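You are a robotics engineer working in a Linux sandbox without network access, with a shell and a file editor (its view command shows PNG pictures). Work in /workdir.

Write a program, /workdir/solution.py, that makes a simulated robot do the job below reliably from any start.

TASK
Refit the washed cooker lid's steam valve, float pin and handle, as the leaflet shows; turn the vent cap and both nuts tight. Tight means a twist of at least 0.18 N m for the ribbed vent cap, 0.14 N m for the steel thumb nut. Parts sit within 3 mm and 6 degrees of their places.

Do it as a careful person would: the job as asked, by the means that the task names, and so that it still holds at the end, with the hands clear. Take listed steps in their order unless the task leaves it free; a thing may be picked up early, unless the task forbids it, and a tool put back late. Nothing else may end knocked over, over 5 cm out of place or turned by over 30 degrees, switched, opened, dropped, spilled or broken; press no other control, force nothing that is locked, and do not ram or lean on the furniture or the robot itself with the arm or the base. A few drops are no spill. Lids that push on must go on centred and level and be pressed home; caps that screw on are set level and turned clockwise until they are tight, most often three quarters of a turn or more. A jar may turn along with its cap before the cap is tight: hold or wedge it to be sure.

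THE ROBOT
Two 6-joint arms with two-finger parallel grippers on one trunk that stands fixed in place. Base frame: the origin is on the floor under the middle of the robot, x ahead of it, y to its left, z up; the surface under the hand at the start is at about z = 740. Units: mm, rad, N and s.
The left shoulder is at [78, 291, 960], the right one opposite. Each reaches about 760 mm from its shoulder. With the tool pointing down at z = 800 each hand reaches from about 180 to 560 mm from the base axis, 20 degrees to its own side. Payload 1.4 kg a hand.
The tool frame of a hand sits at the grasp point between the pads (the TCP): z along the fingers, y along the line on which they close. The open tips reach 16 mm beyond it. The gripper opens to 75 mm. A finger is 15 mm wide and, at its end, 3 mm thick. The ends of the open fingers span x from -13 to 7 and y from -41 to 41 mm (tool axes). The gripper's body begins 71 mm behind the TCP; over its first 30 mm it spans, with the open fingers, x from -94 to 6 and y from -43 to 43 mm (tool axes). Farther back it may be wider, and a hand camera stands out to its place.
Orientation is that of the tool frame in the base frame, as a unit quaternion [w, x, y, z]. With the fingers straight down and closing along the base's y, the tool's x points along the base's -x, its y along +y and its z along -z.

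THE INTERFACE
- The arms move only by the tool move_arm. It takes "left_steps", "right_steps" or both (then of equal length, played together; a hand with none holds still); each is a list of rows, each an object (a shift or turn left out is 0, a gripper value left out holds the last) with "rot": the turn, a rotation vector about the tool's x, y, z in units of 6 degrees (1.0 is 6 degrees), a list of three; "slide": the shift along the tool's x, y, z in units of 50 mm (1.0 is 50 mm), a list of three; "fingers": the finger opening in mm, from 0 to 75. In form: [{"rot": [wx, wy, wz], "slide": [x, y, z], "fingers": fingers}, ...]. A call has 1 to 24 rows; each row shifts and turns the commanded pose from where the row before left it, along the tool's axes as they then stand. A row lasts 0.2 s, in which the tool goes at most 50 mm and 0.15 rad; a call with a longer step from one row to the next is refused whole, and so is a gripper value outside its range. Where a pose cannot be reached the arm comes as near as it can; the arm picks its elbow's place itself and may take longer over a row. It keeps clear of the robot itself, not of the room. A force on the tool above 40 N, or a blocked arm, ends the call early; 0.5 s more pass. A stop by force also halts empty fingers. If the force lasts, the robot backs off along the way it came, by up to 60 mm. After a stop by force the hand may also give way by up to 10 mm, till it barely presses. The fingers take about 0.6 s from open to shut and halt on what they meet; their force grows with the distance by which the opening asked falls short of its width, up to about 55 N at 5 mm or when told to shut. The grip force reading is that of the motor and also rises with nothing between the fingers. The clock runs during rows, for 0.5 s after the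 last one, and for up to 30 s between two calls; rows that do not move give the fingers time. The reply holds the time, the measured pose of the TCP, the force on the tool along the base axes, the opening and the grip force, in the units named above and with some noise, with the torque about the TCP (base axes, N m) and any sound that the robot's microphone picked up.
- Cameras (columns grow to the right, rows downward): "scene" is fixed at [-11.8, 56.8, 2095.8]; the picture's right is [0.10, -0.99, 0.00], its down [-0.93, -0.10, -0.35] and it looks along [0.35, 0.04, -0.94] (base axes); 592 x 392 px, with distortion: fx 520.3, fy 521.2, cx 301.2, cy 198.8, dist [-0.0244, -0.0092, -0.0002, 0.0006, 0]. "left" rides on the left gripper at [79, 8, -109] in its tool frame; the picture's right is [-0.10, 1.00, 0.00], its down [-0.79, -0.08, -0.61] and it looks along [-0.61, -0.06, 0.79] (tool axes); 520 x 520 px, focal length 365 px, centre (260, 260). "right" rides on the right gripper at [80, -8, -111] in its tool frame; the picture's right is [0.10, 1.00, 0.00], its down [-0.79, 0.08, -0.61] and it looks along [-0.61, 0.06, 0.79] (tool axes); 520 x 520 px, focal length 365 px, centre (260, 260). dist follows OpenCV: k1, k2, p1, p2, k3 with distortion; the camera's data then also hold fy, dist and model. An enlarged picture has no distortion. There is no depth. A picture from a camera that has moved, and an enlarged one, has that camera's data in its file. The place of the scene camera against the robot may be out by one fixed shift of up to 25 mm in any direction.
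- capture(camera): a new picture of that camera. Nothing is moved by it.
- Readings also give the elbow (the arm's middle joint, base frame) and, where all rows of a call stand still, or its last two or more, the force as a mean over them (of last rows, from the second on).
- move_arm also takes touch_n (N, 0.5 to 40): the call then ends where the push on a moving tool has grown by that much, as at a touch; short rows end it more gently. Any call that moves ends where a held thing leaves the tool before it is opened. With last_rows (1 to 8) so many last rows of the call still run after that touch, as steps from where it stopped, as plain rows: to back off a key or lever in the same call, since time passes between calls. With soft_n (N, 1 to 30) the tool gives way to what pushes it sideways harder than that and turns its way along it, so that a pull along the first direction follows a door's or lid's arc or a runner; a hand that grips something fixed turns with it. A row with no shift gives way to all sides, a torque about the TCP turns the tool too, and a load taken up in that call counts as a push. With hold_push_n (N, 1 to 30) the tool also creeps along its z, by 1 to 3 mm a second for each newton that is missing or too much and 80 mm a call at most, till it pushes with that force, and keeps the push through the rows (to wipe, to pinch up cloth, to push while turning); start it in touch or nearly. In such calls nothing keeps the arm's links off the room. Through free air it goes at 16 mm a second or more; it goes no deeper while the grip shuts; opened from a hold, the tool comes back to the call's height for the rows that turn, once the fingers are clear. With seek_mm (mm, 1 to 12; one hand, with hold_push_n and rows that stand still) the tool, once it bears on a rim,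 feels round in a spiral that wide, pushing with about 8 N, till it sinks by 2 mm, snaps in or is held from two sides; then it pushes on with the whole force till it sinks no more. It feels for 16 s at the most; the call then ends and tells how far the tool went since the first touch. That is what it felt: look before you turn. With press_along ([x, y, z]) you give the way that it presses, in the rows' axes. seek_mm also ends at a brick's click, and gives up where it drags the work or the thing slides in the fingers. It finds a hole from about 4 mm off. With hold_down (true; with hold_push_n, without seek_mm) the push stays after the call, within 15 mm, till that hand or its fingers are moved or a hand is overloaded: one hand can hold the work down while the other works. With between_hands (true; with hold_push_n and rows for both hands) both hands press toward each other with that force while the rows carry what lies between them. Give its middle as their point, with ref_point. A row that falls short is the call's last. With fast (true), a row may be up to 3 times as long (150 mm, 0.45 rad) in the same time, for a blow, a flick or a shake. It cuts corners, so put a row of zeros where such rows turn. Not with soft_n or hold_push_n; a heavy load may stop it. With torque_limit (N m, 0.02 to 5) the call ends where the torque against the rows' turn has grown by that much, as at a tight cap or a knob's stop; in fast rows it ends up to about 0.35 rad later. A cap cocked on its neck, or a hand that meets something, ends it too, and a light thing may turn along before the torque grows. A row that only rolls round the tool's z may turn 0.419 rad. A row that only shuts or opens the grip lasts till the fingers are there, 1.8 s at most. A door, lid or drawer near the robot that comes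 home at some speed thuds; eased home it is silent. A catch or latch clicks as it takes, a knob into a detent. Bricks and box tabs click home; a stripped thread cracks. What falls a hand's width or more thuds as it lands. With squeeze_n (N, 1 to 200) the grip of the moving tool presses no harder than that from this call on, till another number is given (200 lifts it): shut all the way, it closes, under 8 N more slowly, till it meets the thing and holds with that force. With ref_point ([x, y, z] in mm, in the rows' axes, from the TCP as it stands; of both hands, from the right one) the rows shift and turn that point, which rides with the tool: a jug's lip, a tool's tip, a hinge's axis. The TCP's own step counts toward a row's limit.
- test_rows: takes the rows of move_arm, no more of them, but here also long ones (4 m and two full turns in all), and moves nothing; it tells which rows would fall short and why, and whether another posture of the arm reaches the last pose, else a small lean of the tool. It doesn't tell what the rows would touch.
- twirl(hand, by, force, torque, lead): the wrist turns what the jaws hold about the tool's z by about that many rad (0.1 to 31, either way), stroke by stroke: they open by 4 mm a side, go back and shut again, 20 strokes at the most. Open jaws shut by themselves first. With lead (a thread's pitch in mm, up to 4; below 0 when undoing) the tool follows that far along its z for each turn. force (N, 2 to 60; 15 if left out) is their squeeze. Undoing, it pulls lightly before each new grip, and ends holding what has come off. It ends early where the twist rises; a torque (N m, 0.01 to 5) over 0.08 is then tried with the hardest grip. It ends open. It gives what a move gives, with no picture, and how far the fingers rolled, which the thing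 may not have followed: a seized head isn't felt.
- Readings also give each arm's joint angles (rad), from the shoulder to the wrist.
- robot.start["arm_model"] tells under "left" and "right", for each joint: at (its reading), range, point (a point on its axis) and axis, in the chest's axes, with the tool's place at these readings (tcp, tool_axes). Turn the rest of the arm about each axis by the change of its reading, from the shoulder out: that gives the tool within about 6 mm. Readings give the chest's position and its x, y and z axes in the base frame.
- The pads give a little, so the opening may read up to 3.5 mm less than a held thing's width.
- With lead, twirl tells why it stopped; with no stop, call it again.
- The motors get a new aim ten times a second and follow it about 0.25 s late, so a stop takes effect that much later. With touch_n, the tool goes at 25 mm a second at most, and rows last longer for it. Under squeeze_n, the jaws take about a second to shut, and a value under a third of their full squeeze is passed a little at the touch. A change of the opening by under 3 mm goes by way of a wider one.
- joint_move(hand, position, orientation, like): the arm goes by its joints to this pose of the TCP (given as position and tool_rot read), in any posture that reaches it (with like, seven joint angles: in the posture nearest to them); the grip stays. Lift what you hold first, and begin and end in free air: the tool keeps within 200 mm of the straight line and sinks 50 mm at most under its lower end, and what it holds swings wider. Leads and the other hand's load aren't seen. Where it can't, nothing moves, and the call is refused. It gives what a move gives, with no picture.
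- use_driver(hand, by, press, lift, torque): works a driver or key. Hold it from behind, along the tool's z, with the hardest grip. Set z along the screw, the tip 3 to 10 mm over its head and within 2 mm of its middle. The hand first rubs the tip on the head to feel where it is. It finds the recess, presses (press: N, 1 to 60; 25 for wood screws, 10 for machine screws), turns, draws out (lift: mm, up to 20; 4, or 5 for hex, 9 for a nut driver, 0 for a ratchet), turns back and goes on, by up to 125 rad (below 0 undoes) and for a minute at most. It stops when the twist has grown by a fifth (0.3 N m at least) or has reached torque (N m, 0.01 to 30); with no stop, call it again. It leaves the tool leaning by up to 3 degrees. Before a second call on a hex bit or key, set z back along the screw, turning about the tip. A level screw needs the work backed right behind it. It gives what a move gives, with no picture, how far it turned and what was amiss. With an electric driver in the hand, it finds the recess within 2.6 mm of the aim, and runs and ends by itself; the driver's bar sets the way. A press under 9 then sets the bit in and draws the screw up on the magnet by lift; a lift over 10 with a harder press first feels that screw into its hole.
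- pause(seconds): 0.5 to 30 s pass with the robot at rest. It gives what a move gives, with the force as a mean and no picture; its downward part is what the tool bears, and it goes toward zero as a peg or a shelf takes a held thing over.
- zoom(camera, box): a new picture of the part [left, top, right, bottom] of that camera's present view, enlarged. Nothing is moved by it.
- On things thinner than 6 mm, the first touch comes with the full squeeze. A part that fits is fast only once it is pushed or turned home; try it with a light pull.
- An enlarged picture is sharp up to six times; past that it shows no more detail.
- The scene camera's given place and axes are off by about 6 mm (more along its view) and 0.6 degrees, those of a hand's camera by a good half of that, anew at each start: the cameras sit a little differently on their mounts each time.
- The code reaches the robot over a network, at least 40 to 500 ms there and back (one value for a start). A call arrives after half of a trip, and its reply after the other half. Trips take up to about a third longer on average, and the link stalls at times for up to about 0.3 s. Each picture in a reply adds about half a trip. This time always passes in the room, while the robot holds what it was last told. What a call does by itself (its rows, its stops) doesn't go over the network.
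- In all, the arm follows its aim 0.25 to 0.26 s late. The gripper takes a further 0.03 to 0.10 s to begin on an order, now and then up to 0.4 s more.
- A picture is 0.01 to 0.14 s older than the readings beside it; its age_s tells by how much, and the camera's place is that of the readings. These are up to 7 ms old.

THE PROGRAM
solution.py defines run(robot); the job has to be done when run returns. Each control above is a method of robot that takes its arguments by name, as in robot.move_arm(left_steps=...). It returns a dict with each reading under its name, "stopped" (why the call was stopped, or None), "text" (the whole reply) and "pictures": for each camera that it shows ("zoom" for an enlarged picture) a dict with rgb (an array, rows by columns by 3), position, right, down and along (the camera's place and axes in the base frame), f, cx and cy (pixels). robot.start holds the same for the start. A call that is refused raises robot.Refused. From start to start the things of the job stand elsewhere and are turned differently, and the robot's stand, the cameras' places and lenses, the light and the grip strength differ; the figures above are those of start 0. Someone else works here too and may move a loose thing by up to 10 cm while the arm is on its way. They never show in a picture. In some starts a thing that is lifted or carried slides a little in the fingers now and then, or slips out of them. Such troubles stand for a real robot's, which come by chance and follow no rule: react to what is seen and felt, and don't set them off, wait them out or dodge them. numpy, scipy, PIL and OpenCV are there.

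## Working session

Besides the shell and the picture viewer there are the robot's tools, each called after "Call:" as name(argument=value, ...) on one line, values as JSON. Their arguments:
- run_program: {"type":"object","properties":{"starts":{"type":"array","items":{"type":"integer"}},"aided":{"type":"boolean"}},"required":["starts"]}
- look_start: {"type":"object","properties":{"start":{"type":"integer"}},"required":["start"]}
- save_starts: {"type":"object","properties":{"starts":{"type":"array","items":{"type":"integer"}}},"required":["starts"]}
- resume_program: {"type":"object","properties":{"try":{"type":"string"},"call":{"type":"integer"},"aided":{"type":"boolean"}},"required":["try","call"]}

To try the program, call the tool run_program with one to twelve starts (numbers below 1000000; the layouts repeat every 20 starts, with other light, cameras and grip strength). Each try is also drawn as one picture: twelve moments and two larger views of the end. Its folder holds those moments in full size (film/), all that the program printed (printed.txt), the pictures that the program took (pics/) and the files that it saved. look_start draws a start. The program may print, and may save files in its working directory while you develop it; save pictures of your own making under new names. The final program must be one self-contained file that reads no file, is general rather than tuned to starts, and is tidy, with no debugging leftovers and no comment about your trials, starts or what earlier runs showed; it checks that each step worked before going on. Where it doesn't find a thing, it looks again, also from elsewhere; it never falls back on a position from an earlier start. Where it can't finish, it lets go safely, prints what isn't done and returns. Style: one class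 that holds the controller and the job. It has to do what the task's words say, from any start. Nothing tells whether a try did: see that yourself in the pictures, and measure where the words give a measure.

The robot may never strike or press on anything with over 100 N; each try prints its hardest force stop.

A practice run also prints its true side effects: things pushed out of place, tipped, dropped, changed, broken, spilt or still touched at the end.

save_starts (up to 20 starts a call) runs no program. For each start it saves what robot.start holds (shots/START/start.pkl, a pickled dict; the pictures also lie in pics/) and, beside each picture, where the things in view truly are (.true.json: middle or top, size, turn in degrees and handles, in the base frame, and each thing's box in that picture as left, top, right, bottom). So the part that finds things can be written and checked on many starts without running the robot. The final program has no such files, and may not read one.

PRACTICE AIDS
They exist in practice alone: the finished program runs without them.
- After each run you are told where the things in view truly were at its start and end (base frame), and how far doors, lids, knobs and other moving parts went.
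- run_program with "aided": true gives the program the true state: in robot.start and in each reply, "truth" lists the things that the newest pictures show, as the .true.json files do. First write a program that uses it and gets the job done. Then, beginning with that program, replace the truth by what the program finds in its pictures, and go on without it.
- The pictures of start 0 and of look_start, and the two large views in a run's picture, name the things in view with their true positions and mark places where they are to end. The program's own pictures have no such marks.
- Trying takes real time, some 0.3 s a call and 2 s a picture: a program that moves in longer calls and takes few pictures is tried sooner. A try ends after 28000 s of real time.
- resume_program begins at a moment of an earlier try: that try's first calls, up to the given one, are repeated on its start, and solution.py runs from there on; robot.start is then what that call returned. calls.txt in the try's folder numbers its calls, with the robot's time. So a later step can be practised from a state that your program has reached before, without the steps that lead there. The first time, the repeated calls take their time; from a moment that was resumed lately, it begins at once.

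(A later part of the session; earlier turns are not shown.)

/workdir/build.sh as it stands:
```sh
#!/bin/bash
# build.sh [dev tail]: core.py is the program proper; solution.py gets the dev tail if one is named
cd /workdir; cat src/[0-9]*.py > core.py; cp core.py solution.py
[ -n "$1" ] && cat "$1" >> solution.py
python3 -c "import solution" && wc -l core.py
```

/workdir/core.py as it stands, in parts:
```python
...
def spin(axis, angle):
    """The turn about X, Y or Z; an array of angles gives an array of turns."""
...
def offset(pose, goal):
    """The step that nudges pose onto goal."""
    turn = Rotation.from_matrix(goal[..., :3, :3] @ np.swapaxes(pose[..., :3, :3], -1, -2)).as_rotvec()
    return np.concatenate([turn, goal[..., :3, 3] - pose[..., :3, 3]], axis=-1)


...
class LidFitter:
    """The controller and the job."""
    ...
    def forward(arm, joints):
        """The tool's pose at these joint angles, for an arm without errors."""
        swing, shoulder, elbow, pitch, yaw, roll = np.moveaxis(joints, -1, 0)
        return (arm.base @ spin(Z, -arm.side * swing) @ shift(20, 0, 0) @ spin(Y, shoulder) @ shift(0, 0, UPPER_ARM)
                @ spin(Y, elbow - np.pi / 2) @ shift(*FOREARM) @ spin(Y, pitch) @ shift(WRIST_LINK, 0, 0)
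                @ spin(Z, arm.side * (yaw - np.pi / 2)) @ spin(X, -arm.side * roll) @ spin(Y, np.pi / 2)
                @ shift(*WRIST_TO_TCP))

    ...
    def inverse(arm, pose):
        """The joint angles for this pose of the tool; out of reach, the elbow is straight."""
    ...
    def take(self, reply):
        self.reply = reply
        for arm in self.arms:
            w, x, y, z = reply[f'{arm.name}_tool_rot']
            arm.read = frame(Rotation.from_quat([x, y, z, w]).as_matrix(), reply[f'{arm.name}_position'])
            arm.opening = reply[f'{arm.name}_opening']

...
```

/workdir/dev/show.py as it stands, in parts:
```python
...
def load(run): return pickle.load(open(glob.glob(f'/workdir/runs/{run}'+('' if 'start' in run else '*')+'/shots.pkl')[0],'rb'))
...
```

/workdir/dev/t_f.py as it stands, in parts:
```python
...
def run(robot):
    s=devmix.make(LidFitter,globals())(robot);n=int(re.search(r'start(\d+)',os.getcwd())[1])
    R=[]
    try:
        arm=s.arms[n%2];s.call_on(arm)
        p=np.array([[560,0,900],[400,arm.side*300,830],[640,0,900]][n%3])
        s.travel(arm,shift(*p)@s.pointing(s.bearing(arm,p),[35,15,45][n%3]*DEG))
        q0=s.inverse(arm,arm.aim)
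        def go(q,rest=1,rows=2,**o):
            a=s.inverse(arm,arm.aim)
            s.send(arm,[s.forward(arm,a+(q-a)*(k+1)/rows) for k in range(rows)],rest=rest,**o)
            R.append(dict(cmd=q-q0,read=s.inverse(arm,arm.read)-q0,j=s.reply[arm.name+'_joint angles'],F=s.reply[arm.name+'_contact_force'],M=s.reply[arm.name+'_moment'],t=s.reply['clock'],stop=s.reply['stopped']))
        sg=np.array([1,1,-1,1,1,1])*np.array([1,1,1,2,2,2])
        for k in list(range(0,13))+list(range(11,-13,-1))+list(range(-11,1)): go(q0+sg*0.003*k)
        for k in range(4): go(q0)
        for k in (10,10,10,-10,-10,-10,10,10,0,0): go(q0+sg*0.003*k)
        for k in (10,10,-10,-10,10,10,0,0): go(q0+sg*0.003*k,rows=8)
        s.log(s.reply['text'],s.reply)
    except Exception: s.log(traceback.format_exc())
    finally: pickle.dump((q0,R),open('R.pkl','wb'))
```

```bash
cd /workdir; python3 -c "import matplotlib; print(matplotlib.__version__)"; tail -n 30 runs/015_start0/log.txt | cut -c1-1500; cat > /tmp/p.py <<'EOF'
import pickle,numpy as np,sys
np.set_printoptions(precision=1,suppress=True,linewidth=220,formatter={'float':lambda x:'%6.1f'%x})
for n in sys.argv[1:]:
    q0,R=pickle.load(open(f'/workdir/runs/015_start{n}/R.pkl','rb'));print(n,q0*100)
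    for r in R: print(r['cmd'][[0,3]]*1e3,'read',r['read']*1e3,'lag',(r['cmd']-r['read'])*1e3,np.array(r['F']))
EOF
python3 /tmp/p.py 0
```

```text
[75 100s] clock: 109.7
left_position: [558.0, -0.9, 896.0]
left_tool_rot: [0.283, 0.255, 0.921, -0.079]
left_contact_force: [2.0, -0.9, 1.2]
left_mean force: [2.35, -1.52, 0.11]
left_moment: [-0.01, -0.01, 0.03]
left_opening: 75.2
left_finger_force: 0.1
left_joint angles: [0.543, 0.923, 0.0, 0.887, 0.735, 1.571, 0.003]
left_elbow: [257.3, 180.0, 1117.8]
right_position: [266.1, -412.8, 979.6]
right_tool_rot: [0.067, 0.246, 0.967, -0.016]
right_contact_force: [-0.4, 0.1, 0.0]
right_mean force: [0.32, -0.11, 0.26]
right_moment: [-0.04, 0.03, -0.04]
right_opening: 74.6
right_finger_force: 0.1
right_joint angles: [-0.501, -0.101, 0.0, 1.908, 1.197, 1.569, -0.003]
right_elbow: [56.2, -298.6, 1223.6]
left joints allow a turn about the tool's z of: [2.094, -2.094]
chest position: [-0.0, 0.0, 960.0]
chest axes: [[1.0, 0.0, 0.0], [0.0, 1.0, 0.0], [0.0, 0.0, 1.0]] {'stopped': None, 'text': "clock: 109.7\nleft_position: [558.0, -0.9, 896.0]\nleft_tool_rot: [0.283, 0.255, 0.921, -0.079]\nleft_contact_force: [2.0, -0.9, 1.2]\nleft_mean force: [2.35, -1.52, 0.11]\nleft_moment: [-0.01, -0.01, 0.03]\nleft_opening: 75.2\nleft_finger_force: 0.1\nleft_joint angles: [0.543, 0.923, 0.0, 0.887, 0.735, 1.571, 0.003]\nleft_elbow: [257.3, 180.0, 1117.8]\nright_position: [266.1, -412.8, 979.6]\nright_tool_rot: [0.067, 0.246, 0.967, -0.016]\nright_contact_force: [-0.4, 0.1, 0.0]\nright_mean force: [0.32, -0.11, 0.26]\nright_moment: [-0.04, 0.03, -0.04]\nright_opening: 74.6\nright_finger_force: 0.1\nright_joint angles: [-0.501, -0.101, 0.0, 1.908, 1.197, 1.569, -0.003]\nright_elbow: [56.2, -298.6, 1223.6]\nleft joints allow a turn about the tool's z of: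 [2.094, -2.094]\nchest position: [-0.0, 0.0, 960.0]\nchest axes: [[1.0, 0.0, 0.0], [0.0, 1.0, 0.0], [0.0, 0.0, 1.0]]", 'clock': 109.7, 'left_position': [558.0, -0.9, 896.0], 'left_tool_rot': [0.283, 0.255, 0.921, -0.079], 'left_contact_force': [2.0, -0.9, 1.2], 'left_mean force': [2.35, -1.52, 0.11], 'left_moment': [-0.01, -0.01, 0.03], 'left_opening': 75.2, 'left_finger_force': 0.1, 'left_joint angles': [0.543, 0.923, 0.0, 0.887, 0.735, 1.571, 0.003], 'left_elbow': [257.3, 180.0, 1117.8], 'right_position': [266.1, -412.8, 979.6], 'right_tool_rot': [0.067, 0.246, 0.967, -0.016], 'right_contact_force': [-0.4, 0.1, 0.0], 'right_mean force': [0
0 [  54.0   91.4   89.4   72.3  157.1    0.0]
[   0.0    0.0] read [  -1.5    6.8  -22.2   18.9    0.4    4.1] lag [   1.5   -6.8   22.2  -18.9   -0.4   -4.1] [  -2.7    1.7   -0.6]
[   3.0    6.0] read [  -0.6    7.6   -8.4    6.7    0.5    5.5] lag [   3.6   -4.6    5.4   -0.7    5.5    0.5] [   1.1   -0.6    0.4]
[   6.0   12.0] read [   3.6    7.5   -7.9    8.6    9.7    4.9] lag [   2.4   -1.5    1.9    3.4    2.3    7.1] [  -1.1    0.8   -0.2]
[   9.0   18.0] read [   5.7    7.9   -5.7   12.6   13.7   14.9] lag [   3.3    1.1   -3.3    5.4    4.3    3.1] [   0.7    0.2    0.8]
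[  12.0   24.0] read [  10.0   12.4  -16.8   26.7   19.6   22.6] lag [   2.0   -0.4    4.8   -2.7    4.4    1.4] [  -1.3    1.2   -0.5]
[  15.0   30.0] read [  11.9   12.9  -17.4   34.2   25.8   27.3] lag [   3.1    2.1    2.4   -4.2    4.2    2.7] [  -2.1    0.9    0.1]
[  18.0   36.0] read [  16.3   16.3  -14.1   34.3   28.5   31.5] lag [   1.7    1.7   -3.9    1.7    7.5    4.5] [   2.7   -1.2    0.3]
[  21.0   42.0] read [  19.8   14.3  -14.7   39.0   37.2   37.1] lag [   1.2    6.7   -6.3    3.0    4.8    4.9] [   1.8   -1.2    0.5]
[  24.0   48.0] read [  22.1   20.5  -25.7   51.9   44.1   44.7] lag [   1.9    3.5    1.7   -3.9    3.9    3.3] [  -1.5    2.2   -0.4]
[  27.0   54.0] read [  23.1   32.6  -47.3   67.7   46.0   49.8] lag [   3.9   -5.6   20.3  -13.7    8.0    4.2] [  -0.3    0.3    0.7]
[  30.0   60.0] read [  29.8   35.0  -33.3   62.9   57.1   56.7] lag [   0.2   -5.0    3.3   -2.9    2.9    3.3] [   1.5   -0.6   -0.5]
[  33.0   66.0] read [  30.2   31.2  -22.8   56.4   59.5   65.0] lag [   2.8    1.8  -10.2    9.6    6.5    1.0] [   2.1   -1.0    0.8]
[  36.0   72.0] read [  34.2   33.0  -31.8   70.3   68.4   69.3] lag [   1.8    3.0   -4.2    1.7    3.6    2.7] [  -1.6    1.4   -1.1]
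[  33.0   66.0] read [  33.1   32.6  -31.6   62.8   63.5   66.8] lag [  -0.1    0.4   -1.4    3.2    2.5   -0.8] [   1.1   -0.8    0.7]
[  30.0   60.0] read [  32.6   33.2  -36.1   68.5   62.6   66.6] lag [  -2.6   -3.2    6.1   -8.5   -2.6   -6.6] [  -0.9    0.8   -0.1]
[  27.0   54.0] read [  30.3   28.4  -24.8   54.2   57.7   58.4] lag [  -3.3   -1.4   -2.2   -0.2   -3.7   -4.4] [  -1.6    1.4   -0.4]
[  24.0   48.0] read [  29.1   24.0   -9.6   38.3   53.4   53.7] lag [  -5.1    0.0  -14.4    9.7   -5.4   -5.7] [   0.4   -2.6    0.3]
[  21.0   42.0] read [  26.5   22.0   -8.6   34.0   47.8   46.0] lag [  -5.5   -1.0  -12.4    8.0   -5.8   -4.0] [   2.1   -0.9    0.0]
[  18.0   36.0] read [  22.2   16.9    1.8   22.3   39.8   38.8] lag [  -4.2    1.1  -19.8   13.7   -3.8   -2.8] [   6.3   -4.4    2.0]
[  15.0   30.0] read [  15.5   18.1  -18.4   30.5   30.2   31.6] lag [  -0.5   -3.1    3.4   -0.5   -0.2   -1.6] [   0.9   -0.4   -0.8]
[  12.0   24.0] read [  14.5   19.9  -23.3   36.0   29.2   31.5] lag [  -2.5   -7.9   11.3  -12.0   -5.2   -7.5] [  -2.1    0.6   -0.6]
[   9.0   18.0] read [  13.1    9.9   -9.8   20.4   23.6   23.9] lag [  -4.1   -0.9    0.8   -2.4   -5.6   -5.9] [  -2.6    1.8    0.1]
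[   6.0   12.0] read [   7.7    9.8   -8.1   14.8   13.7   21.5] lag [  -1.7   -3.8    2.1   -2.8   -1.7   -9.5] [  -0.4   -0.1    0.3]
[   3.0    6.0] read [   7.6    8.9   -8.8   13.1   15.9   11.6] lag [  -4.6   -5.9    5.8   -7.1   -9.9   -5.6] [  -2.3    1.8   -0.6]
[   0.0    0.0] read [   1.3    2.7   10.5   -7.4   -0.3    1.1] lag [  -1.3   -2.7  -10.5    7.4    0.3   -1.1] [  -3.3    0.9   -0.6]
[  -3.0   -6.0] read [   1.1   -0.4   -1.3   -3.8   -1.9    0.2] lag [  -4.1   -2.6    4.3   -2.2   -4.1   -6.2] [   2.3   -1.5    0.9]
[  -6.0  -12.0] read [   0.2   -0.2   -1.5   -3.5   -3.6   -4.2] lag [  -6.2   -5.8    7.5   -8.5   -8.4   -7.8] [  -5.8    2.6   -1.7]
[  -9.0  -18.0] read [  -5.5    0.0   -4.9   -3.6  -17.5  -10.6] lag [  -3.5   -9.0   13.9  -14.4   -0.5   -7.4] [  -0.8    0.6   -0.3]
[ -12.0  -24.0] read [  -9.6   -3.8   11.5  -20.5  -22.1  -17.8] lag [  -2.4   -8.2    0.5   -3.5   -1.9   -6.2] [   1.0   -0.8    0.1]
[ -15.0  -30.0] read [ -11.5   -3.3    9.3  -19.4  -26.4  -22.9] lag [  -3.5  -11.7    5.7  -10.6   -3.6   -7.1] [   0.0    0.9   -0.6]
[ -18.0  -36.0] read [ -12.3   -9.7   16.6  -30.6  -28.5  -30.1] lag [  -5.7   -8.3    1.4   -5.4   -7.5   -5.9] [  -0.8    0.4   -0.7]
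[ -21.0  -42.0] read [ -17.7  -15.0   21.6  -39.5  -42.3  -33.9] lag [  -3.3   -6.0   -0.6   -2.5    0.3   -8.1] [   2.1   -1.6    0.4]
[ -24.0  -48.0] read [ -20.7  -13.5   18.8  -40.6  -46.9  -40.0] lag [  -3.3  -10.5    5.2   -7.4   -1.1   -8.0] [  -4.9    2.2   -1.5]
[ -27.0  -54.0] read [ -24.1  -21.6   32.4  -58.8  -49.9  -47.9] lag [  -2.9   -5.4   -5.4    4.8   -4.1   -6.1] [   2.1   -1.8    1.4]
[ -30.0  -60.0] read [ -24.4  -19.8   28.3  -55.0  -54.4  -53.3] lag [  -5.6  -10.2    1.7   -5.0   -5.6   -6.7] [   0.1    0.0   -1.4]
[ -33.0  -66.0] read [ -28.4  -18.8   20.2  -50.6  -61.6  -59.5] lag [  -4.6  -14.2   12.8  -15.4   -4.4   -6.5] [  -0.1    0.6   -0.6]
[ -36.0  -72.0] read [ -29.1  -32.3   40.6  -69.1  -61.7  -67.1] lag [  -6.9   -3.7   -4.6   -2.9  -10.3   -4.9] [  -0.7   -0.6   -0.6]
[ -33.0  -66.0] read [ -30.6  -30.8   36.1  -67.4  -66.5  -67.4] lag [  -2.4   -2.2   -3.1    1.4    0.5    1.4] [   0.3   -1.1    0.7]
[ -30.0  -60.0] read [ -26.8  -29.6   35.6  -66.1  -63.8  -62.1] lag [  -3.2   -0.4   -5.6    6.1    3.8    2.1] [   4.7   -2.7    0.8]
[ -27.0  -54.0] read [ -27.9  -29.9   34.8  -57.9  -58.3  -53.4] lag [   0.9    2.9   -7.8    3.9    4.3   -0.6] [  -9.5    5.3   -2.1]
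[ -24.0  -48.0] read [ -23.8  -27.2   21.6  -44.2  -49.3  -47.8] lag [  -0.2    3.2    2.4   -3.8    1.3   -0.2] [  -1.6    2.2    0.7]
[ -21.0  -42.0] read [ -22.9  -26.0   30.9  -50.3  -50.0  -48.1] lag [   1.9    5.0   -9.9    8.3    8.0    6.1] [   1.3   -0.3    0.6]
[ -18.0  -36.0] read [ -19.9  -21.5   17.6  -36.4  -40.2  -37.3] lag [   1.9    3.5    0.4    0.4    4.2    1.3] [   1.5   -1.2    0.2]
[ -15.0  -30.0] read [ -16.3  -19.2   19.6  -33.3  -31.7  -29.5] lag [   1.3    4.2   -4.6    3.3    1.7   -0.5] [  -2.2    0.5   -0.3]
[ -12.0  -24.0] read [ -14.7  -20.1   23.4  -28.5  -25.1  -25.0] lag [   2.7    8.1  -11.4    4.5    1.1    1.0] [  -1.8    0.9   -0.9]
[  -9.0  -18.0] read [ -12.4  -17.9   25.2  -28.3  -24.4  -22.3] lag [   3.4    8.9  -16.2   10.3    6.4    4.3] [   1.8   -1.1    0.1]
[  -6.0  -12.0] read [  -9.4   -5.3   -9.5    3.3  -17.6  -16.5] lag [   3.4   -0.7   15.5  -15.3    5.6    4.5] [  -0.6    1.1    0.8]
[  -3.0   -6.0] read [  -5.4   -4.2   -2.7    0.1  -10.6   -8.1] lag [   2.4    1.2    5.7   -6.1    4.6    2.1] [  -2.3    1.7    0.1]
[   0.0    0.0] read [  -2.3    0.4   -9.7    9.9   -5.1   -1.6] lag [   2.3   -0.4    9.7   -9.9    5.1    1.6] [   1.2   -1.3    0.4]
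[   0.0    0.0] read [  -2.0    0.2   -8.1    8.5   -5.0   -1.3] lag [   2.0   -0.2    8.1   -8.5    5.0    1.3] [  -1.2    2.3    0.5]
[   0.0    0.0] read [  -2.0    0.2   -8.1    8.5   -5.0   -1.3] lag [   2.0   -0.2    8.1   -8.5    5.0    1.3] [  -1.0    1.9   -0.2]
[   0.0    0.0] read [  -1.8    0.5   -8.7    8.8   -4.9   -1.2] lag [   1.8   -0.5    8.7   -8.8    4.9    1.2] [  -1.1    0.2   -1.1]
[   0.0    0.0] read [  -1.8    0.5   -8.7    8.8   -4.9   -1.2] lag [   1.8   -0.5    8.7   -8.8    4.9    1.2] [  -1.1    0.7   -0.8]
[  30.0   60.0] read [  26.6   23.4  -20.6   50.0   53.3   55.7] lag [   3.4    6.6   -9.4   10.0    6.7    4.3] [  -2.1    0.7    0.2]
[  30.0   60.0] read [  26.6   23.4  -20.6   50.0   53.3   55.7] lag [   3.4    6.6   -9.4   10.0    6.7    4.3] [  -1.5    1.6    0.0]
[  30.0   60.0] read [  26.6   23.4  -20.6   50.0   53.3   55.7] lag [   3.4    6.6   -9.4   10.0    6.7    4.3] [  -3.1    1.8    0.1]
[ -30.0  -60.0] read [ -25.2   -8.7   10.5  -45.3  -51.9  -49.9] lag [  -4.8  -21.3   19.5  -14.7   -8.1  -10.1] [   1.4   -1.7    0.8]
[ -30.0  -60.0] read [ -25.2   -8.7   10.5  -45.3  -51.9  -49.9] lag [  -4.8  -21.3   19.5  -14.7   -8.1  -10.1] [   3.7   -1.8    0.5]
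[ -30.0  -60.0] read [ -25.2   -8.7   10.1  -44.9  -51.9  -49.9] lag [  -4.8  -21.3   19.9  -15.1   -8.1  -10.1] [   1.8   -2.2    0.2]
[  30.0   60.0] read [  25.8   16.6  -21.0   49.3   56.8   52.7] lag [   4.2   13.4   -9.0   10.7    3.2    7.3] [  -1.0    1.1   -0.4]
[  30.0   60.0] read [  25.8   16.6  -20.6   48.9   56.8   52.7] lag [   4.2   13.4   -9.4   11.1    3.2    7.3] [  -1.9    1.5   -0.3]
[   0.0    0.0] read [   3.0    5.6   16.4   -5.3    0.2    3.6] lag [  -3.0   -5.6  -16.4    5.3   -0.2   -3.6] [   2.4   -2.0    0.2]
[   0.0    0.0] read [   3.6    5.5   16.5   -5.4    0.6    4.2] lag [  -3.6   -5.5  -16.5    5.4   -0.6   -4.2] [   1.1    0.7   -0.5]
[  30.0   60.0] read [  28.9   11.0   -6.0   43.9   55.6   56.8] lag [   1.1   19.0  -24.0   16.1    4.4    3.2] [  -0.6    0.9    0.0]
[  30.0   60.0] read [  28.9   11.0   -5.6   43.5   55.6   56.8] lag [   1.1   19.0  -24.4   16.5    4.4    3.2] [  -0.8    0.1    0.3]
[ -30.0  -60.0] read [ -25.4  -25.8   40.2  -63.4  -51.1  -57.5] lag [  -4.6   -4.2  -10.2    3.4   -8.9   -2.5] [  -1.5    0.2    0.8]
[ -30.0  -60.0] read [ -25.2  -26.1   39.8  -62.8  -51.0  -57.3] lag [  -4.8   -3.9   -9.8    2.8   -9.0   -2.7] [   2.7   -0.8    0.0]
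[  30.0   60.0] read [  26.3   15.6   -8.4   46.8   57.3   56.3] lag [   3.7   14.4  -21.6   13.2    2.7    3.7] [  -0.3    1.0   -0.4]
[  30.0   60.0] read [  26.4   15.1   -7.5   46.4   57.3   56.4] lag [   3.6   14.9  -22.5   13.6    2.7    3.6] [  -1.8    0.5    0.2]
[   0.0    0.0] read [   3.2   12.4  -13.4   15.3    0.7    3.2] lag [  -3.2  -12.4   13.4  -15.3   -0.7   -3.2] [   4.9   -2.5    1.2]
[   0.0    0.0] read [   3.0   12.1  -12.0   14.2    0.6    3.1] lag [  -3.0  -12.1   12.0  -14.2   -0.6   -3.1] [   2.0   -0.9    1.2]Traceback (most recent call last):
  File "<string>", line 1, in <module>
    import matplotlib; print(matplotlib.__version__)
    ^^^^^^^^^^^^^^^^^
ModuleNotFoundError: No module named 'matplotlib'
```

```bash
cd /workdir; cat > /tmp/p.py <<'EOF'
import pickle,numpy as np,sys
sys.path.insert(0,'/workdir')
from core import *
np.set_printoptions(precision=1,suppress=True,linewidth=220,formatter={'float':lambda x:'%5.1f'%x})
for n in sys.argv[1:]:
    s=LidFitter(Record(start=pickle.load(open(f'/workdir/shots/{n}/start.pkl','rb'))));arm=s.arms[int(n)%2]
    q0,R=pickle.load(open(f'/workdir/runs/015_start{n}/R.pkl','rb'));print(n,q0*100)
    last=None
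    for r in R:
        A=s.forward(arm,q0+r['cmd']);B=s.forward(arm,q0+r['read']);j=np.array(r['j'])[[0,1,3,4,5,6]]
        Rr=spin(Z,arm.side*q0[0])[:3,:3]
        d=offset(B,A);mv=offset(last,A) if last is not None else np.zeros(6);last=A
        print('mv',Rr@mv[3:],'lag',Rr@d[3:],Rr@d[:3]*1e3,' jlag',(q0+r['cmd']-j)*1e3)
EOF
python3 /tmp/p.py 1 | head -80;  python3 /tmp/p.py 0 | sed -n 1,30p
```

```text
1 [  0.0  33.8 204.0  50.2 157.1  -0.0]
mv [  0.0   0.0   0.0] lag [ -2.5   0.1  -4.4] [  4.2   3.0  -1.5]  jlag [ -2.0   3.1  15.1 -15.4  -2.2   0.0]
mv [ -0.7   0.3  -0.4] lag [ -1.9   0.8  -2.0] [  3.1   2.8   0.7]  jlag [  1.0   1.1   7.1  -5.4  -1.2   1.0]
mv [ -0.7   0.3  -0.4] lag [ -1.6   0.7  -1.9] [ -3.2   6.7  -3.9]  jlag [  4.0   4.1   2.1   2.6   4.8   7.0]
mv [ -0.7   0.3  -0.4] lag [ -1.0   1.6  -0.9] [ -4.4   4.7  -1.7]  jlag [  7.0   3.1  -0.9   2.6   7.8   8.0]
mv [ -0.7   0.3  -0.3] lag [ -0.4   1.5  -0.7] [ -1.4   2.3  -1.0]  jlag [  5.0   3.1   0.1   0.6   2.8   7.0]
mv [ -0.7   0.3  -0.3] lag [  0.0   2.1  -0.6] [ -2.7   2.2   1.3]  jlag [  8.0   2.1  -0.9  -0.4   5.8   6.0]
mv [ -0.7   0.3  -0.3] lag [ -0.5   1.6  -0.7] [ -2.9   7.8  -6.4]  jlag [  6.0   5.1  -3.9   5.6   6.8  12.0]
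mv [ -0.7   0.3  -0.3] lag [  0.2   1.3  -0.4] [ -6.4   3.4  -4.3]  jlag [  7.0   5.1  -3.9   4.6   8.8   9.0]
mv [ -0.7   0.3  -0.3] lag [  0.8   1.3  -0.3] [ -3.9   1.1  -1.4]  jlag [  5.0   4.1  -4.9   1.6   5.8   6.0]
mv [ -0.7   0.2  -0.3] lag [  0.1   1.5  -0.6] [ -5.2   8.7   0.8]  jlag [  6.0   7.1  -7.9   9.6   4.8   5.0]
mv [ -0.7   0.2  -0.3] lag [  0.6   1.5  -0.2] [ -8.2   4.3  -2.8]  jlag [  9.0   7.1  -8.9   6.6  10.8  11.0]
mv [ -0.7   0.2  -0.3] lag [ -0.2   0.5   0.1] [ -7.5   3.8  -4.1]  jlag [  5.0   3.1  -3.9   5.6   8.8   7.0]
mv [ -0.7   0.2  -0.3] lag [  0.4   1.8  -0.5] [ -1.2   2.9  -0.9]  jlag [  6.0   6.1  -4.9   2.6   1.8   6.0]
mv [  0.7  -0.2   0.3] lag [  0.8   1.2  -0.5] [  1.7  -2.4   3.0]  jlag [  2.0   1.1   0.1  -4.4  -2.2   0.0]
mv [  0.7  -0.2   0.3] lag [  0.0   0.8   0.5] [  3.2   0.2   2.5]  jlag [  2.0   0.1  -1.9   1.6  -3.2   1.0]
mv [  0.7  -0.2   0.3] lag [  0.8   0.6   0.8] [  8.0  -5.3   6.6]  jlag [ -1.0  -2.9   1.1  -4.4  -9.2  -7.0]
mv [  0.7  -0.2   0.3] lag [  0.2   0.4   1.1] [  7.5  -5.0   4.0]  jlag [ -2.0  -4.9   2.1  -2.4  -9.2  -4.0]
mv [  0.7  -0.3   0.3] lag [  0.6   0.5   0.5] [  5.0  -4.6   1.2]  jlag [ -2.0  -3.9   3.1  -4.4  -5.2  -3.0]
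mv [  0.7  -0.3   0.3] lag [  0.2  -0.3   1.0] [  8.2  -6.3   1.1]  jlag [ -5.0  -6.9   3.1  -3.4  -9.2  -4.0]
mv [  0.7  -0.3   0.3] lag [  0.6  -0.2   0.7] [  8.9  -7.8   4.8]  jlag [ -6.0  -6.9   6.1  -7.4 -12.2  -7.0]
mv [  0.7  -0.3   0.3] lag [  0.9   0.5   0.9] [ 10.0  -3.7   4.5]  jlag [ -4.0  -2.9   0.1  -1.4 -11.2  -4.0]
mv [  0.7  -0.3   0.3] lag [  0.6   1.0   0.7] [  5.2  -5.5   1.6]  jlag [  0.0  -3.9   3.1  -4.4  -4.2   1.0]
mv [  0.7  -0.3   0.4] lag [  0.5   0.9   0.9] [  4.2  -7.4   1.1]  jlag [  1.0  -6.9   6.1  -6.4  -4.2   2.0]
mv [  0.7  -0.3   0.4] lag [  0.8   0.2   1.2] [  8.8 -11.3   3.4]  jlag [ -2.0  -9.9   9.1 -10.4  -8.2  -4.0]
mv [  0.7  -0.3   0.4] lag [ -0.3   0.1   2.0] [  7.7  -3.2   3.0]  jlag [ -3.0  -7.9   1.1   2.6  -9.2  -5.0]
mv [  0.7  -0.3   0.4] lag [  0.0   0.4   1.2] [  4.5  -3.0   2.4]  jlag [ -1.0  -4.9   3.1  -1.4  -4.2  -3.0]
mv [  0.7  -0.3   0.4] lag [ -0.1   0.1   1.4] [  7.4  -3.1   0.6]  jlag [ -3.0  -6.9   2.1   0.6  -7.2  -2.0]
mv [  0.7  -0.3   0.4] lag [  0.0  -0.2   1.2] [  1.9  -3.0   1.7]  jlag [ -2.0  -5.9   3.1  -1.4  -2.2  -2.0]
mv [  0.7  -0.3   0.4] lag [  0.1   0.7   1.2] [  3.9  -5.2   5.9]  jlag [  0.0  -5.9   3.1  -4.4  -6.2  -5.0]
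mv [  0.7  -0.3   0.4] lag [  0.4   1.0   1.1] [  6.7  -7.4   4.1]  jlag [  1.0  -6.9   6.1  -6.4  -7.2  -2.0]
mv [  0.7  -0.3   0.4] lag [  0.5   0.8   1.0] [  3.2  -7.5   3.5]  jlag [ -1.0  -5.9   4.1  -5.4  -4.2  -3.0]
mv [  0.7  -0.3   0.4] lag [  0.9  -0.1   2.2] [  6.2  -9.8  -0.1]  jlag [ -4.0  -8.9   3.1  -4.4  -7.2  -2.0]
mv [  0.7  -0.3   0.5] lag [  1.1   0.7   2.5] [  4.6 -14.1  -0.4]  jlag [ -1.0 -11.9   6.1  -9.4  -6.2   1.0]
mv [  0.7  -0.3   0.5] lag [  0.2   1.1   1.7] [  9.8  -8.4   6.6]  jlag [ -1.0  -7.9   4.1  -2.4 -10.2  -3.0]
mv [  0.7  -0.3   0.5] lag [  1.2   1.1   1.3] [ 10.3 -10.5   4.7]  jlag [ -2.0  -5.9   4.1  -7.4 -13.2  -2.0]
mv [  0.7  -0.3   0.5] lag [  0.8   0.3   1.6] [  8.5  -9.1   4.5]  jlag [ -3.0  -6.9   3.1  -4.4 -10.2  -3.0]
mv [  0.7  -0.3   0.5] lag [  0.2   0.6   1.0] [  4.5  -5.5   4.1]  jlag [ -1.0  -4.9   4.1  -3.4  -7.2  -4.0]
mv [ -0.7   0.3  -0.5] lag [  0.5   0.9   0.9] [  1.0  -1.0  -0.6]  jlag [  2.0  -1.9   0.1   0.6  -1.2   2.0]
mv [ -0.7   0.3  -0.5] lag [ -0.4   0.0   0.7] [ -2.5   3.5  -5.2]  jlag [  1.0   1.1  -2.9   6.6   2.8   5.0]
mv [ -0.7   0.3  -0.5] lag [  0.1   0.5  -0.2] [ -1.3   1.7  -1.0]  jlag [  3.0   2.1  -2.9   2.6   3.8   5.0]
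mv [ -0.7   0.3  -0.5] lag [  0.8   1.0  -0.4] [ -3.5  -0.1  -1.4]  jlag [  4.0   3.1  -3.9  -0.4   5.8   4.0]
mv [ -0.7   0.3  -0.5] lag [  0.1   1.4  -0.8] [ -2.0   8.2  -1.1]  jlag [  5.0   6.1  -6.9   7.6   3.8   3.0]
mv [ -0.7   0.3  -0.4] lag [  0.9   1.9  -0.8] [ -4.0   4.6  -3.4]  jlag [  8.0   8.1  -7.9   4.6   7.8   9.0]
mv [ -0.7   0.3  -0.4] lag [ -0.0   0.9  -0.7] [ -1.1   4.7   1.1]  jlag [  4.0   4.1  -2.9   2.6   2.8   1.0]
mv [ -0.7   0.3  -0.4] lag [  0.1   0.2  -0.6] [ -2.4   3.0  -7.1]  jlag [  2.0   3.1  -1.9   1.6   5.8   7.0]
mv [ -0.7   0.3  -0.4] lag [  0.5   0.6  -0.9] [ -1.9   0.9  -0.8]  jlag [  3.0   4.1  -1.9  -1.4   2.8   3.0]
mv [ -0.7   0.3  -0.4] lag [ -0.1  -0.3  -0.6] [ -2.5   0.8  -0.8]  jlag [  1.0   0.1   2.1  -2.4   3.8   0.0]
mv [ -0.7   0.3  -0.4] lag [ -0.9   0.2  -0.8] [ -8.9   7.2  -3.4]  jlag [  4.0   3.1  -2.9   5.6   9.8   6.0]
mv [ -0.7   0.3  -0.4] lag [  0.7   0.7  -1.2] [  0.3   3.0  -2.0]  jlag [  2.0   6.1  -5.9   2.6   1.8   5.0]
mv [  0.0   0.0   0.0] lag [  0.7   0.7  -1.2] [  0.5   3.0  -4.0]  jlag [  2.0   6.1  -5.9   2.6   1.8   5.0]
mv [  0.0   0.0   0.0] lag [  0.7   0.7  -1.2] [  0.5   3.0  -4.0]  jlag [  2.0   6.1  -5.9   2.6   1.8   5.0]
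mv [  0.0   0.0   0.0] lag [  0.7   0.6  -1.2] [  0.5   3.0  -4.0]  jlag [  2.0   6.1  -5.9   2.6   1.8   5.0]
mv [  0.0   0.0   0.0] lag [  0.7   0.6  -1.2] [  0.5   3.0  -4.0]  jlag [  2.0   6.1  -5.9   0.6   1.8   5.0]
mv [ -7.1   2.6  -3.3] lag [ -0.1   1.2  -0.6] [ -5.9   2.2  -6.6]  jlag [  6.0   3.1  -1.9   1.6   7.8   9.0]
mv [  0.0   0.0   0.0] lag [ -0.1   1.2  -0.6] [ -5.9   2.2  -6.6]  jlag [  6.0   3.1  -1.9   1.6   7.8   9.0]
mv [  0.0   0.0   0.0] lag [ -0.2   1.2  -0.6] [ -5.9   2.2  -6.6]  jlag [  6.0   3.1  -1.9   1.6   7.8   9.0]
mv [ 14.2  -5.7   7.6] lag [  0.5   0.2   1.7] [  8.3  -8.6   4.4]  jlag [ -4.0  -7.9   5.1  -5.4  -9.2  -4.0]
mv [  0.0   0.0   0.0] lag [  0.5   0.4   1.5] [  8.3  -8.6   4.4]  jlag [ -2.0  -7.9   4.1  -5.4  -9.2  -4.0]
mv [  0.0   0.0   0.0] lag [  0.5   0.4   1.5] [  8.3  -8.6   4.4]  jlag [ -2.0  -7.9   4.1  -5.4  -9.2  -4.0]
mv [-14.2   5.7  -7.6] lag [ -0.3   1.4   0.4] [ -2.5   2.3  -0.2]  jlag [  6.0   0.1  -1.9   4.6   3.8   4.0]
mv [  0.0   0.0   0.0] lag [ -0.3   1.4   0.4] [ -2.5   2.3  -0.2]  jlag [  6.0   0.1  -1.9   4.6   3.8   6.0]
mv [  7.1  -2.6   3.3] lag [ -0.6  -0.4   2.4] [  6.0 -13.1   0.8]  jlag [ -3.0 -14.9  12.1  -8.4  -7.2  -3.0]
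mv [  0.0   0.0   0.0] lag [ -0.6  -0.4   2.4] [  6.0 -13.1   0.8]  jlag [ -3.0 -14.9  12.1  -8.4  -7.2  -3.0]
mv [ -7.1   2.6  -3.3] lag [ -0.3  -0.3  -1.4] [ -0.2   0.1  -3.9]  jlag [ -1.0   3.1   3.1  -3.4   0.8   2.0]
mv [  0.0   0.0   0.0] lag [ -0.4  -0.3  -1.5] [ -0.2   0.1  -3.9]  jlag [ -1.0   3.1   3.1  -3.4   0.8   2.0]
mv [ 14.2  -5.7   7.6] lag [  0.9   0.1   1.7] [  2.7  -6.7   1.5]  jlag [  0.0  -5.9   2.1  -1.4  -2.2  -1.0]
mv [  0.0   0.0   0.0] lag [  1.0   0.1   1.6] [  2.7  -6.7   1.5]  jlag [ -2.0  -5.9   2.1  -3.4  -4.2  -1.0]
mv [-14.2   5.7  -7.6] lag [  0.4   1.4  -1.1] [ -4.0   6.2  -4.5]  jlag [  6.0   8.1  -7.9   6.6   3.8   8.0]
mv [  0.0   0.0   0.0] lag [  0.3   1.4  -1.2] [ -4.0   6.2  -4.5]  jlag [  6.0   8.1  -7.9   6.6   3.8   8.0]
mv [  7.1  -2.6   3.3] lag [  0.8   0.2   2.0] [  5.4  -7.1   4.7]  jlag [ -2.0  -7.9   1.1  -1.4  -7.2  -5.0]
mv [  0.0   0.0   0.0] lag [  0.8   0.3   2.0] [  5.4  -7.1   4.7]  jlag [ -2.0  -7.9   1.1  -1.4  -7.2  -5.0]
0 [ 54.0  91.4  89.4  72.3 157.1   0.0]
mv [  0.0   0.0   0.0] lag [ -0.3  -0.7  -2.1] [  2.1  -3.5  -5.1]  jlag [  1.4  -6.1  20.6 -16.8  -2.2  -5.0]
mv [ -0.9  -1.0  -1.2] lag [ -0.7  -1.2   0.8] [  4.2   0.0  -0.1]  jlag [  2.4  -3.1   3.6   1.2   3.8   1.0]
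mv [ -0.9  -1.0  -1.2] lag [ -1.1  -1.3  -0.2] [ -2.1   3.7   4.8]  jlag [  1.4  -2.1   0.6   4.2   2.8   7.0]
mv [ -0.9  -1.0  -1.2] lag [ -0.6  -1.3   0.0] [  1.8   3.1   1.7]  jlag [  3.4   0.9  -5.4   6.2   3.8   4.0]
mv [ -0.9  -1.0  -1.2] lag [ -0.4  -0.5  -1.2] [  2.9   1.6   1.6]  jlag [  2.4   0.9   3.6  -1.8   2.8   1.0]
mv [ -0.9  -1.0  -1.2] lag [  0.3  -1.2  -1.6] [  2.0   0.1   1.5]  jlag [  3.4   1.9   2.6  -3.8   3.8   0.0]
mv [ -0.9  -1.0  -1.2] lag [  0.4   0.0   0.2] [  3.8  -0.7   6.1]  jlag [  1.4   4.9  -9.4   5.2   7.8   5.0]
mv [ -0.9  -1.0  -1.2] lag [  0.3  -0.1  -1.8] [  1.5   3.2   5.5]  jlag [  1.4   4.9  -3.4   1.2   3.8   5.0]
mv [ -0.9  -1.0  -1.2] lag [  0.2  -0.6  -2.2] [  1.5   1.2   3.0]  jlag [  2.4   2.9   2.6  -3.8   4.8   4.0]
mv [ -0.9  -1.0  -1.2] lag [ -1.1  -1.1  -2.5] [  4.6   0.6   3.9]  jlag [  3.4  -5.1  16.6 -11.8   4.8   3.0]
mv [ -0.9  -1.0  -1.1] lag [  0.3   0.2   1.9] [  0.6  -4.8   4.1]  jlag [ -0.6  -2.1  -2.4   1.2   0.8   1.0]
mv [ -0.9  -1.0  -1.1] lag [ -0.0  -0.6   1.7] [  5.0   1.0   1.4]  jlag [  2.4   0.9  -8.4   9.2   4.8   1.0]
mv [ -0.9  -1.0  -1.1] lag [  0.3  -0.6  -0.3] [  1.7   0.2   2.4]  jlag [  0.4   3.9  -6.4   4.2   1.8   2.0]
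mv [  0.9   1.0   1.1] lag [ -0.5   0.5  -0.0] [  2.6   2.2   0.8]  jlag [  1.4   0.9  -1.4   4.2   2.8  -2.0]
mv [  0.9   1.0   1.1] lag [  0.8   1.3   0.4] [  1.0  -5.2  -4.3]  jlag [ -1.6  -2.1   4.6  -7.8  -3.2  -6.0]
mv [  0.9   1.0   1.1] lag [  0.7   1.5   1.6] [ -1.0  -3.6  -2.3]  jlag [ -3.6  -1.1  -0.4  -0.8  -3.2  -5.0]
mv [  0.9   1.0   1.2] lag [  1.1   2.3   4.0] [ -1.7  -4.3  -2.6]  jlag [ -4.6   0.9 -15.4  10.2  -4.2  -6.0]
mv [  0.9   1.0   1.2] lag [  1.1   2.4   4.1] [ -2.9  -5.2  -0.9]  jlag [ -5.6  -0.1 -12.4   8.2  -5.2  -5.0]
mv [  0.9   1.0   1.2] lag [  1.4   1.9   4.9] [ -1.8  -4.9  -0.2]  jlag [ -5.6  -0.1 -18.4  12.2  -6.2  -2.0]
mv [  0.9   1.0   1.2] lag [ -0.4   0.4   0.6] [  0.7  -0.2  -1.0]  jlag [  0.4  -3.1   2.6  -0.8   0.8  -1.0]
mv [  0.9   1.0   1.2] lag [  0.7   0.9   1.6] [ -0.4  -8.4  -6.6]  jlag [ -2.6  -6.1   8.6  -9.8  -5.2  -7.0]
mv [  0.9   1.0   1.2] lag [  0.4   1.7   0.4] [ -1.3  -2.3  -3.9]  jlag [ -3.6  -0.1  -0.4  -0.8  -6.2  -8.0]
mv [  0.9   1.0   1.2] lag [  0.4   1.1   1.6] [  3.9  -4.3  -7.1]  jlag [ -1.6  -3.1   0.6  -2.8  -2.2  -9.0]
mv [  0.9   1.0   1.2] lag [  0.7   1.3   2.0] [ -5.0  -7.1  -5.6]  jlag [ -4.6  -6.1   5.6  -7.8  -8.2  -4.0]
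mv [  0.9   1.0   1.2] lag [  0.9   0.9   4.5] [  0.8  -5.9   0.6]  jlag [ -0.6  -1.1 -14.4   9.2   1.8   0.0]
mv [  0.8   1.0   1.2] lag [ -0.3   2.0   0.1] [  0.2  -0.5  -3.4]  jlag [ -3.6  -4.1   4.6  -1.8  -6.2  -8.0]
mv [  0.8   1.0   1.3] lag [  0.6   2.5   1.5] [ -2.3  -6.9  -5.1]  jlag [ -6.6  -7.1   7.6  -7.8  -8.2  -7.0]
mv [  0.8   1.0   1.3] lag [  0.6   2.3   1.7] [  4.0  -9.6  -2.8]  jlag [ -4.6  -8.1  14.6 -13.8  -2.2  -8.0]
mv [  0.8   1.0   1.3] lag [  1.1   1.4   4.8] [  2.3 -11.3  -3.7]  jlag [ -2.6  -7.1   1.6  -3.8  -1.2  -7.0]
```

```bash
cd /workdir; python3 - <<'EOF'
s=open('dev/t_f.py').read()
a=s.index("        for k in list(range(0,13))");b=s.index("    except Exception")
s=s[:a]+'''        def jm(q):
            T=s.forward(arm,q);x,y,z,w=Rotation.from_matrix(T[:3,:3]).as_quat()
            s.take(s.robot.joint_move(hand=arm.name,position=T[:3,3].tolist(),orientation=[w,x,y,z]));arm.aim=T
            R.append(dict(cmd=q-q0,read=s.inverse(arm,arm.read)-q0,j=s.reply[arm.name+'_joint angles'],t=s.reply['clock']))
        k=0
        for st,cnt,rows in ((4,2,3),(.05,8,1),(.3,8,1),(2,8,1),(2,8,8)):
            for i in range(cnt): k+=st;go(q0+sg*0.003*k,rows=rows)
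        for i in range(14): k-=2;jm(q0+sg*0.003*k)
        for i in range(8): k-=2;go(q0+sg*0.003*k,rows=2,touch_n=10)
'''+s[b:]
s=s.replace("[[560,0,900],[400,arm.side*300,830],[640,0,900]]","[[560,0,950],[400,arm.side*300,900],[640,0,950]]")
open('dev/t_f.py','w').write(s)
EOF
./build.sh dev/t_f.py
```

```text
960 core.py
```

Call:
run_program(starts=[0])

```text
start 0: the program ran to its end; ended at 80 s after 60 calls; force stops 0; side effects: none; picture: runs/016_start0/film.png
truly, at the start (base frame, mm): orange sealing ring middle [334.0, 97.0, 744.0], turned -85.0 degrees; steam valve body middle [637.0, 426.0, 766.0], turned -74.0 degrees; steel valve ball middle [426.0, 461.0, 748.0], turned 12.0 degrees; red float pin middle [405.0, 407.0, 748.0], turned 89.0 degrees; bow handle middle [472.0, -286.0, 760.0], turned -148.0 degrees; ribbed vent cap middle [676.0, 314.0, 771.0], turned -179.0 degrees; steel thumb nut middle [534.0, -176.0, 759.0], turned -73.0 degrees; steel thumb nut middle [397.0, 31.0, 747.0], turned 97.0 degrees; spare cooker lid middle [565.0, 17.0, 776.0], turned -90.0 degrees; grey work board middle [610.0, 147.0, 755.0], turned -90.0 degrees
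truly, at the end (base frame, mm): orange sealing ring middle [334.0, 97.0, 744.0], turned -85.0 degrees; steam valve body middle [637.0, 426.0, 766.0], turned -74.0 degrees; steel valve ball middle [426.0, 461.0, 748.0], turned 12.0 degrees; red float pin middle [405.0, 407.0, 748.0], turned 89.0 degrees; bow handle middle [472.0, -286.0, 760.0], turned -148.0 degrees; ribbed vent cap middle [676.0, 314.0, 771.0], turned -179.0 degrees; steel thumb nut middle [534.0, -176.0, 759.0], turned -73.0 degrees; steel thumb nut middle [397.0, 31.0, 747.0], turned 97.0 degrees; spare cooker lid middle [565.0, 17.0, 776.0], turned -90.0 degrees; grey work board middle [610.0, 147.0, 755.0], turned -90.0 degrees; lid leaflet middle [876.0, 141.0, 873.0], turned -91.0 degrees; rice cooker plug middle [278.0, -748.0, 778.0], turned -90.0 degrees
```

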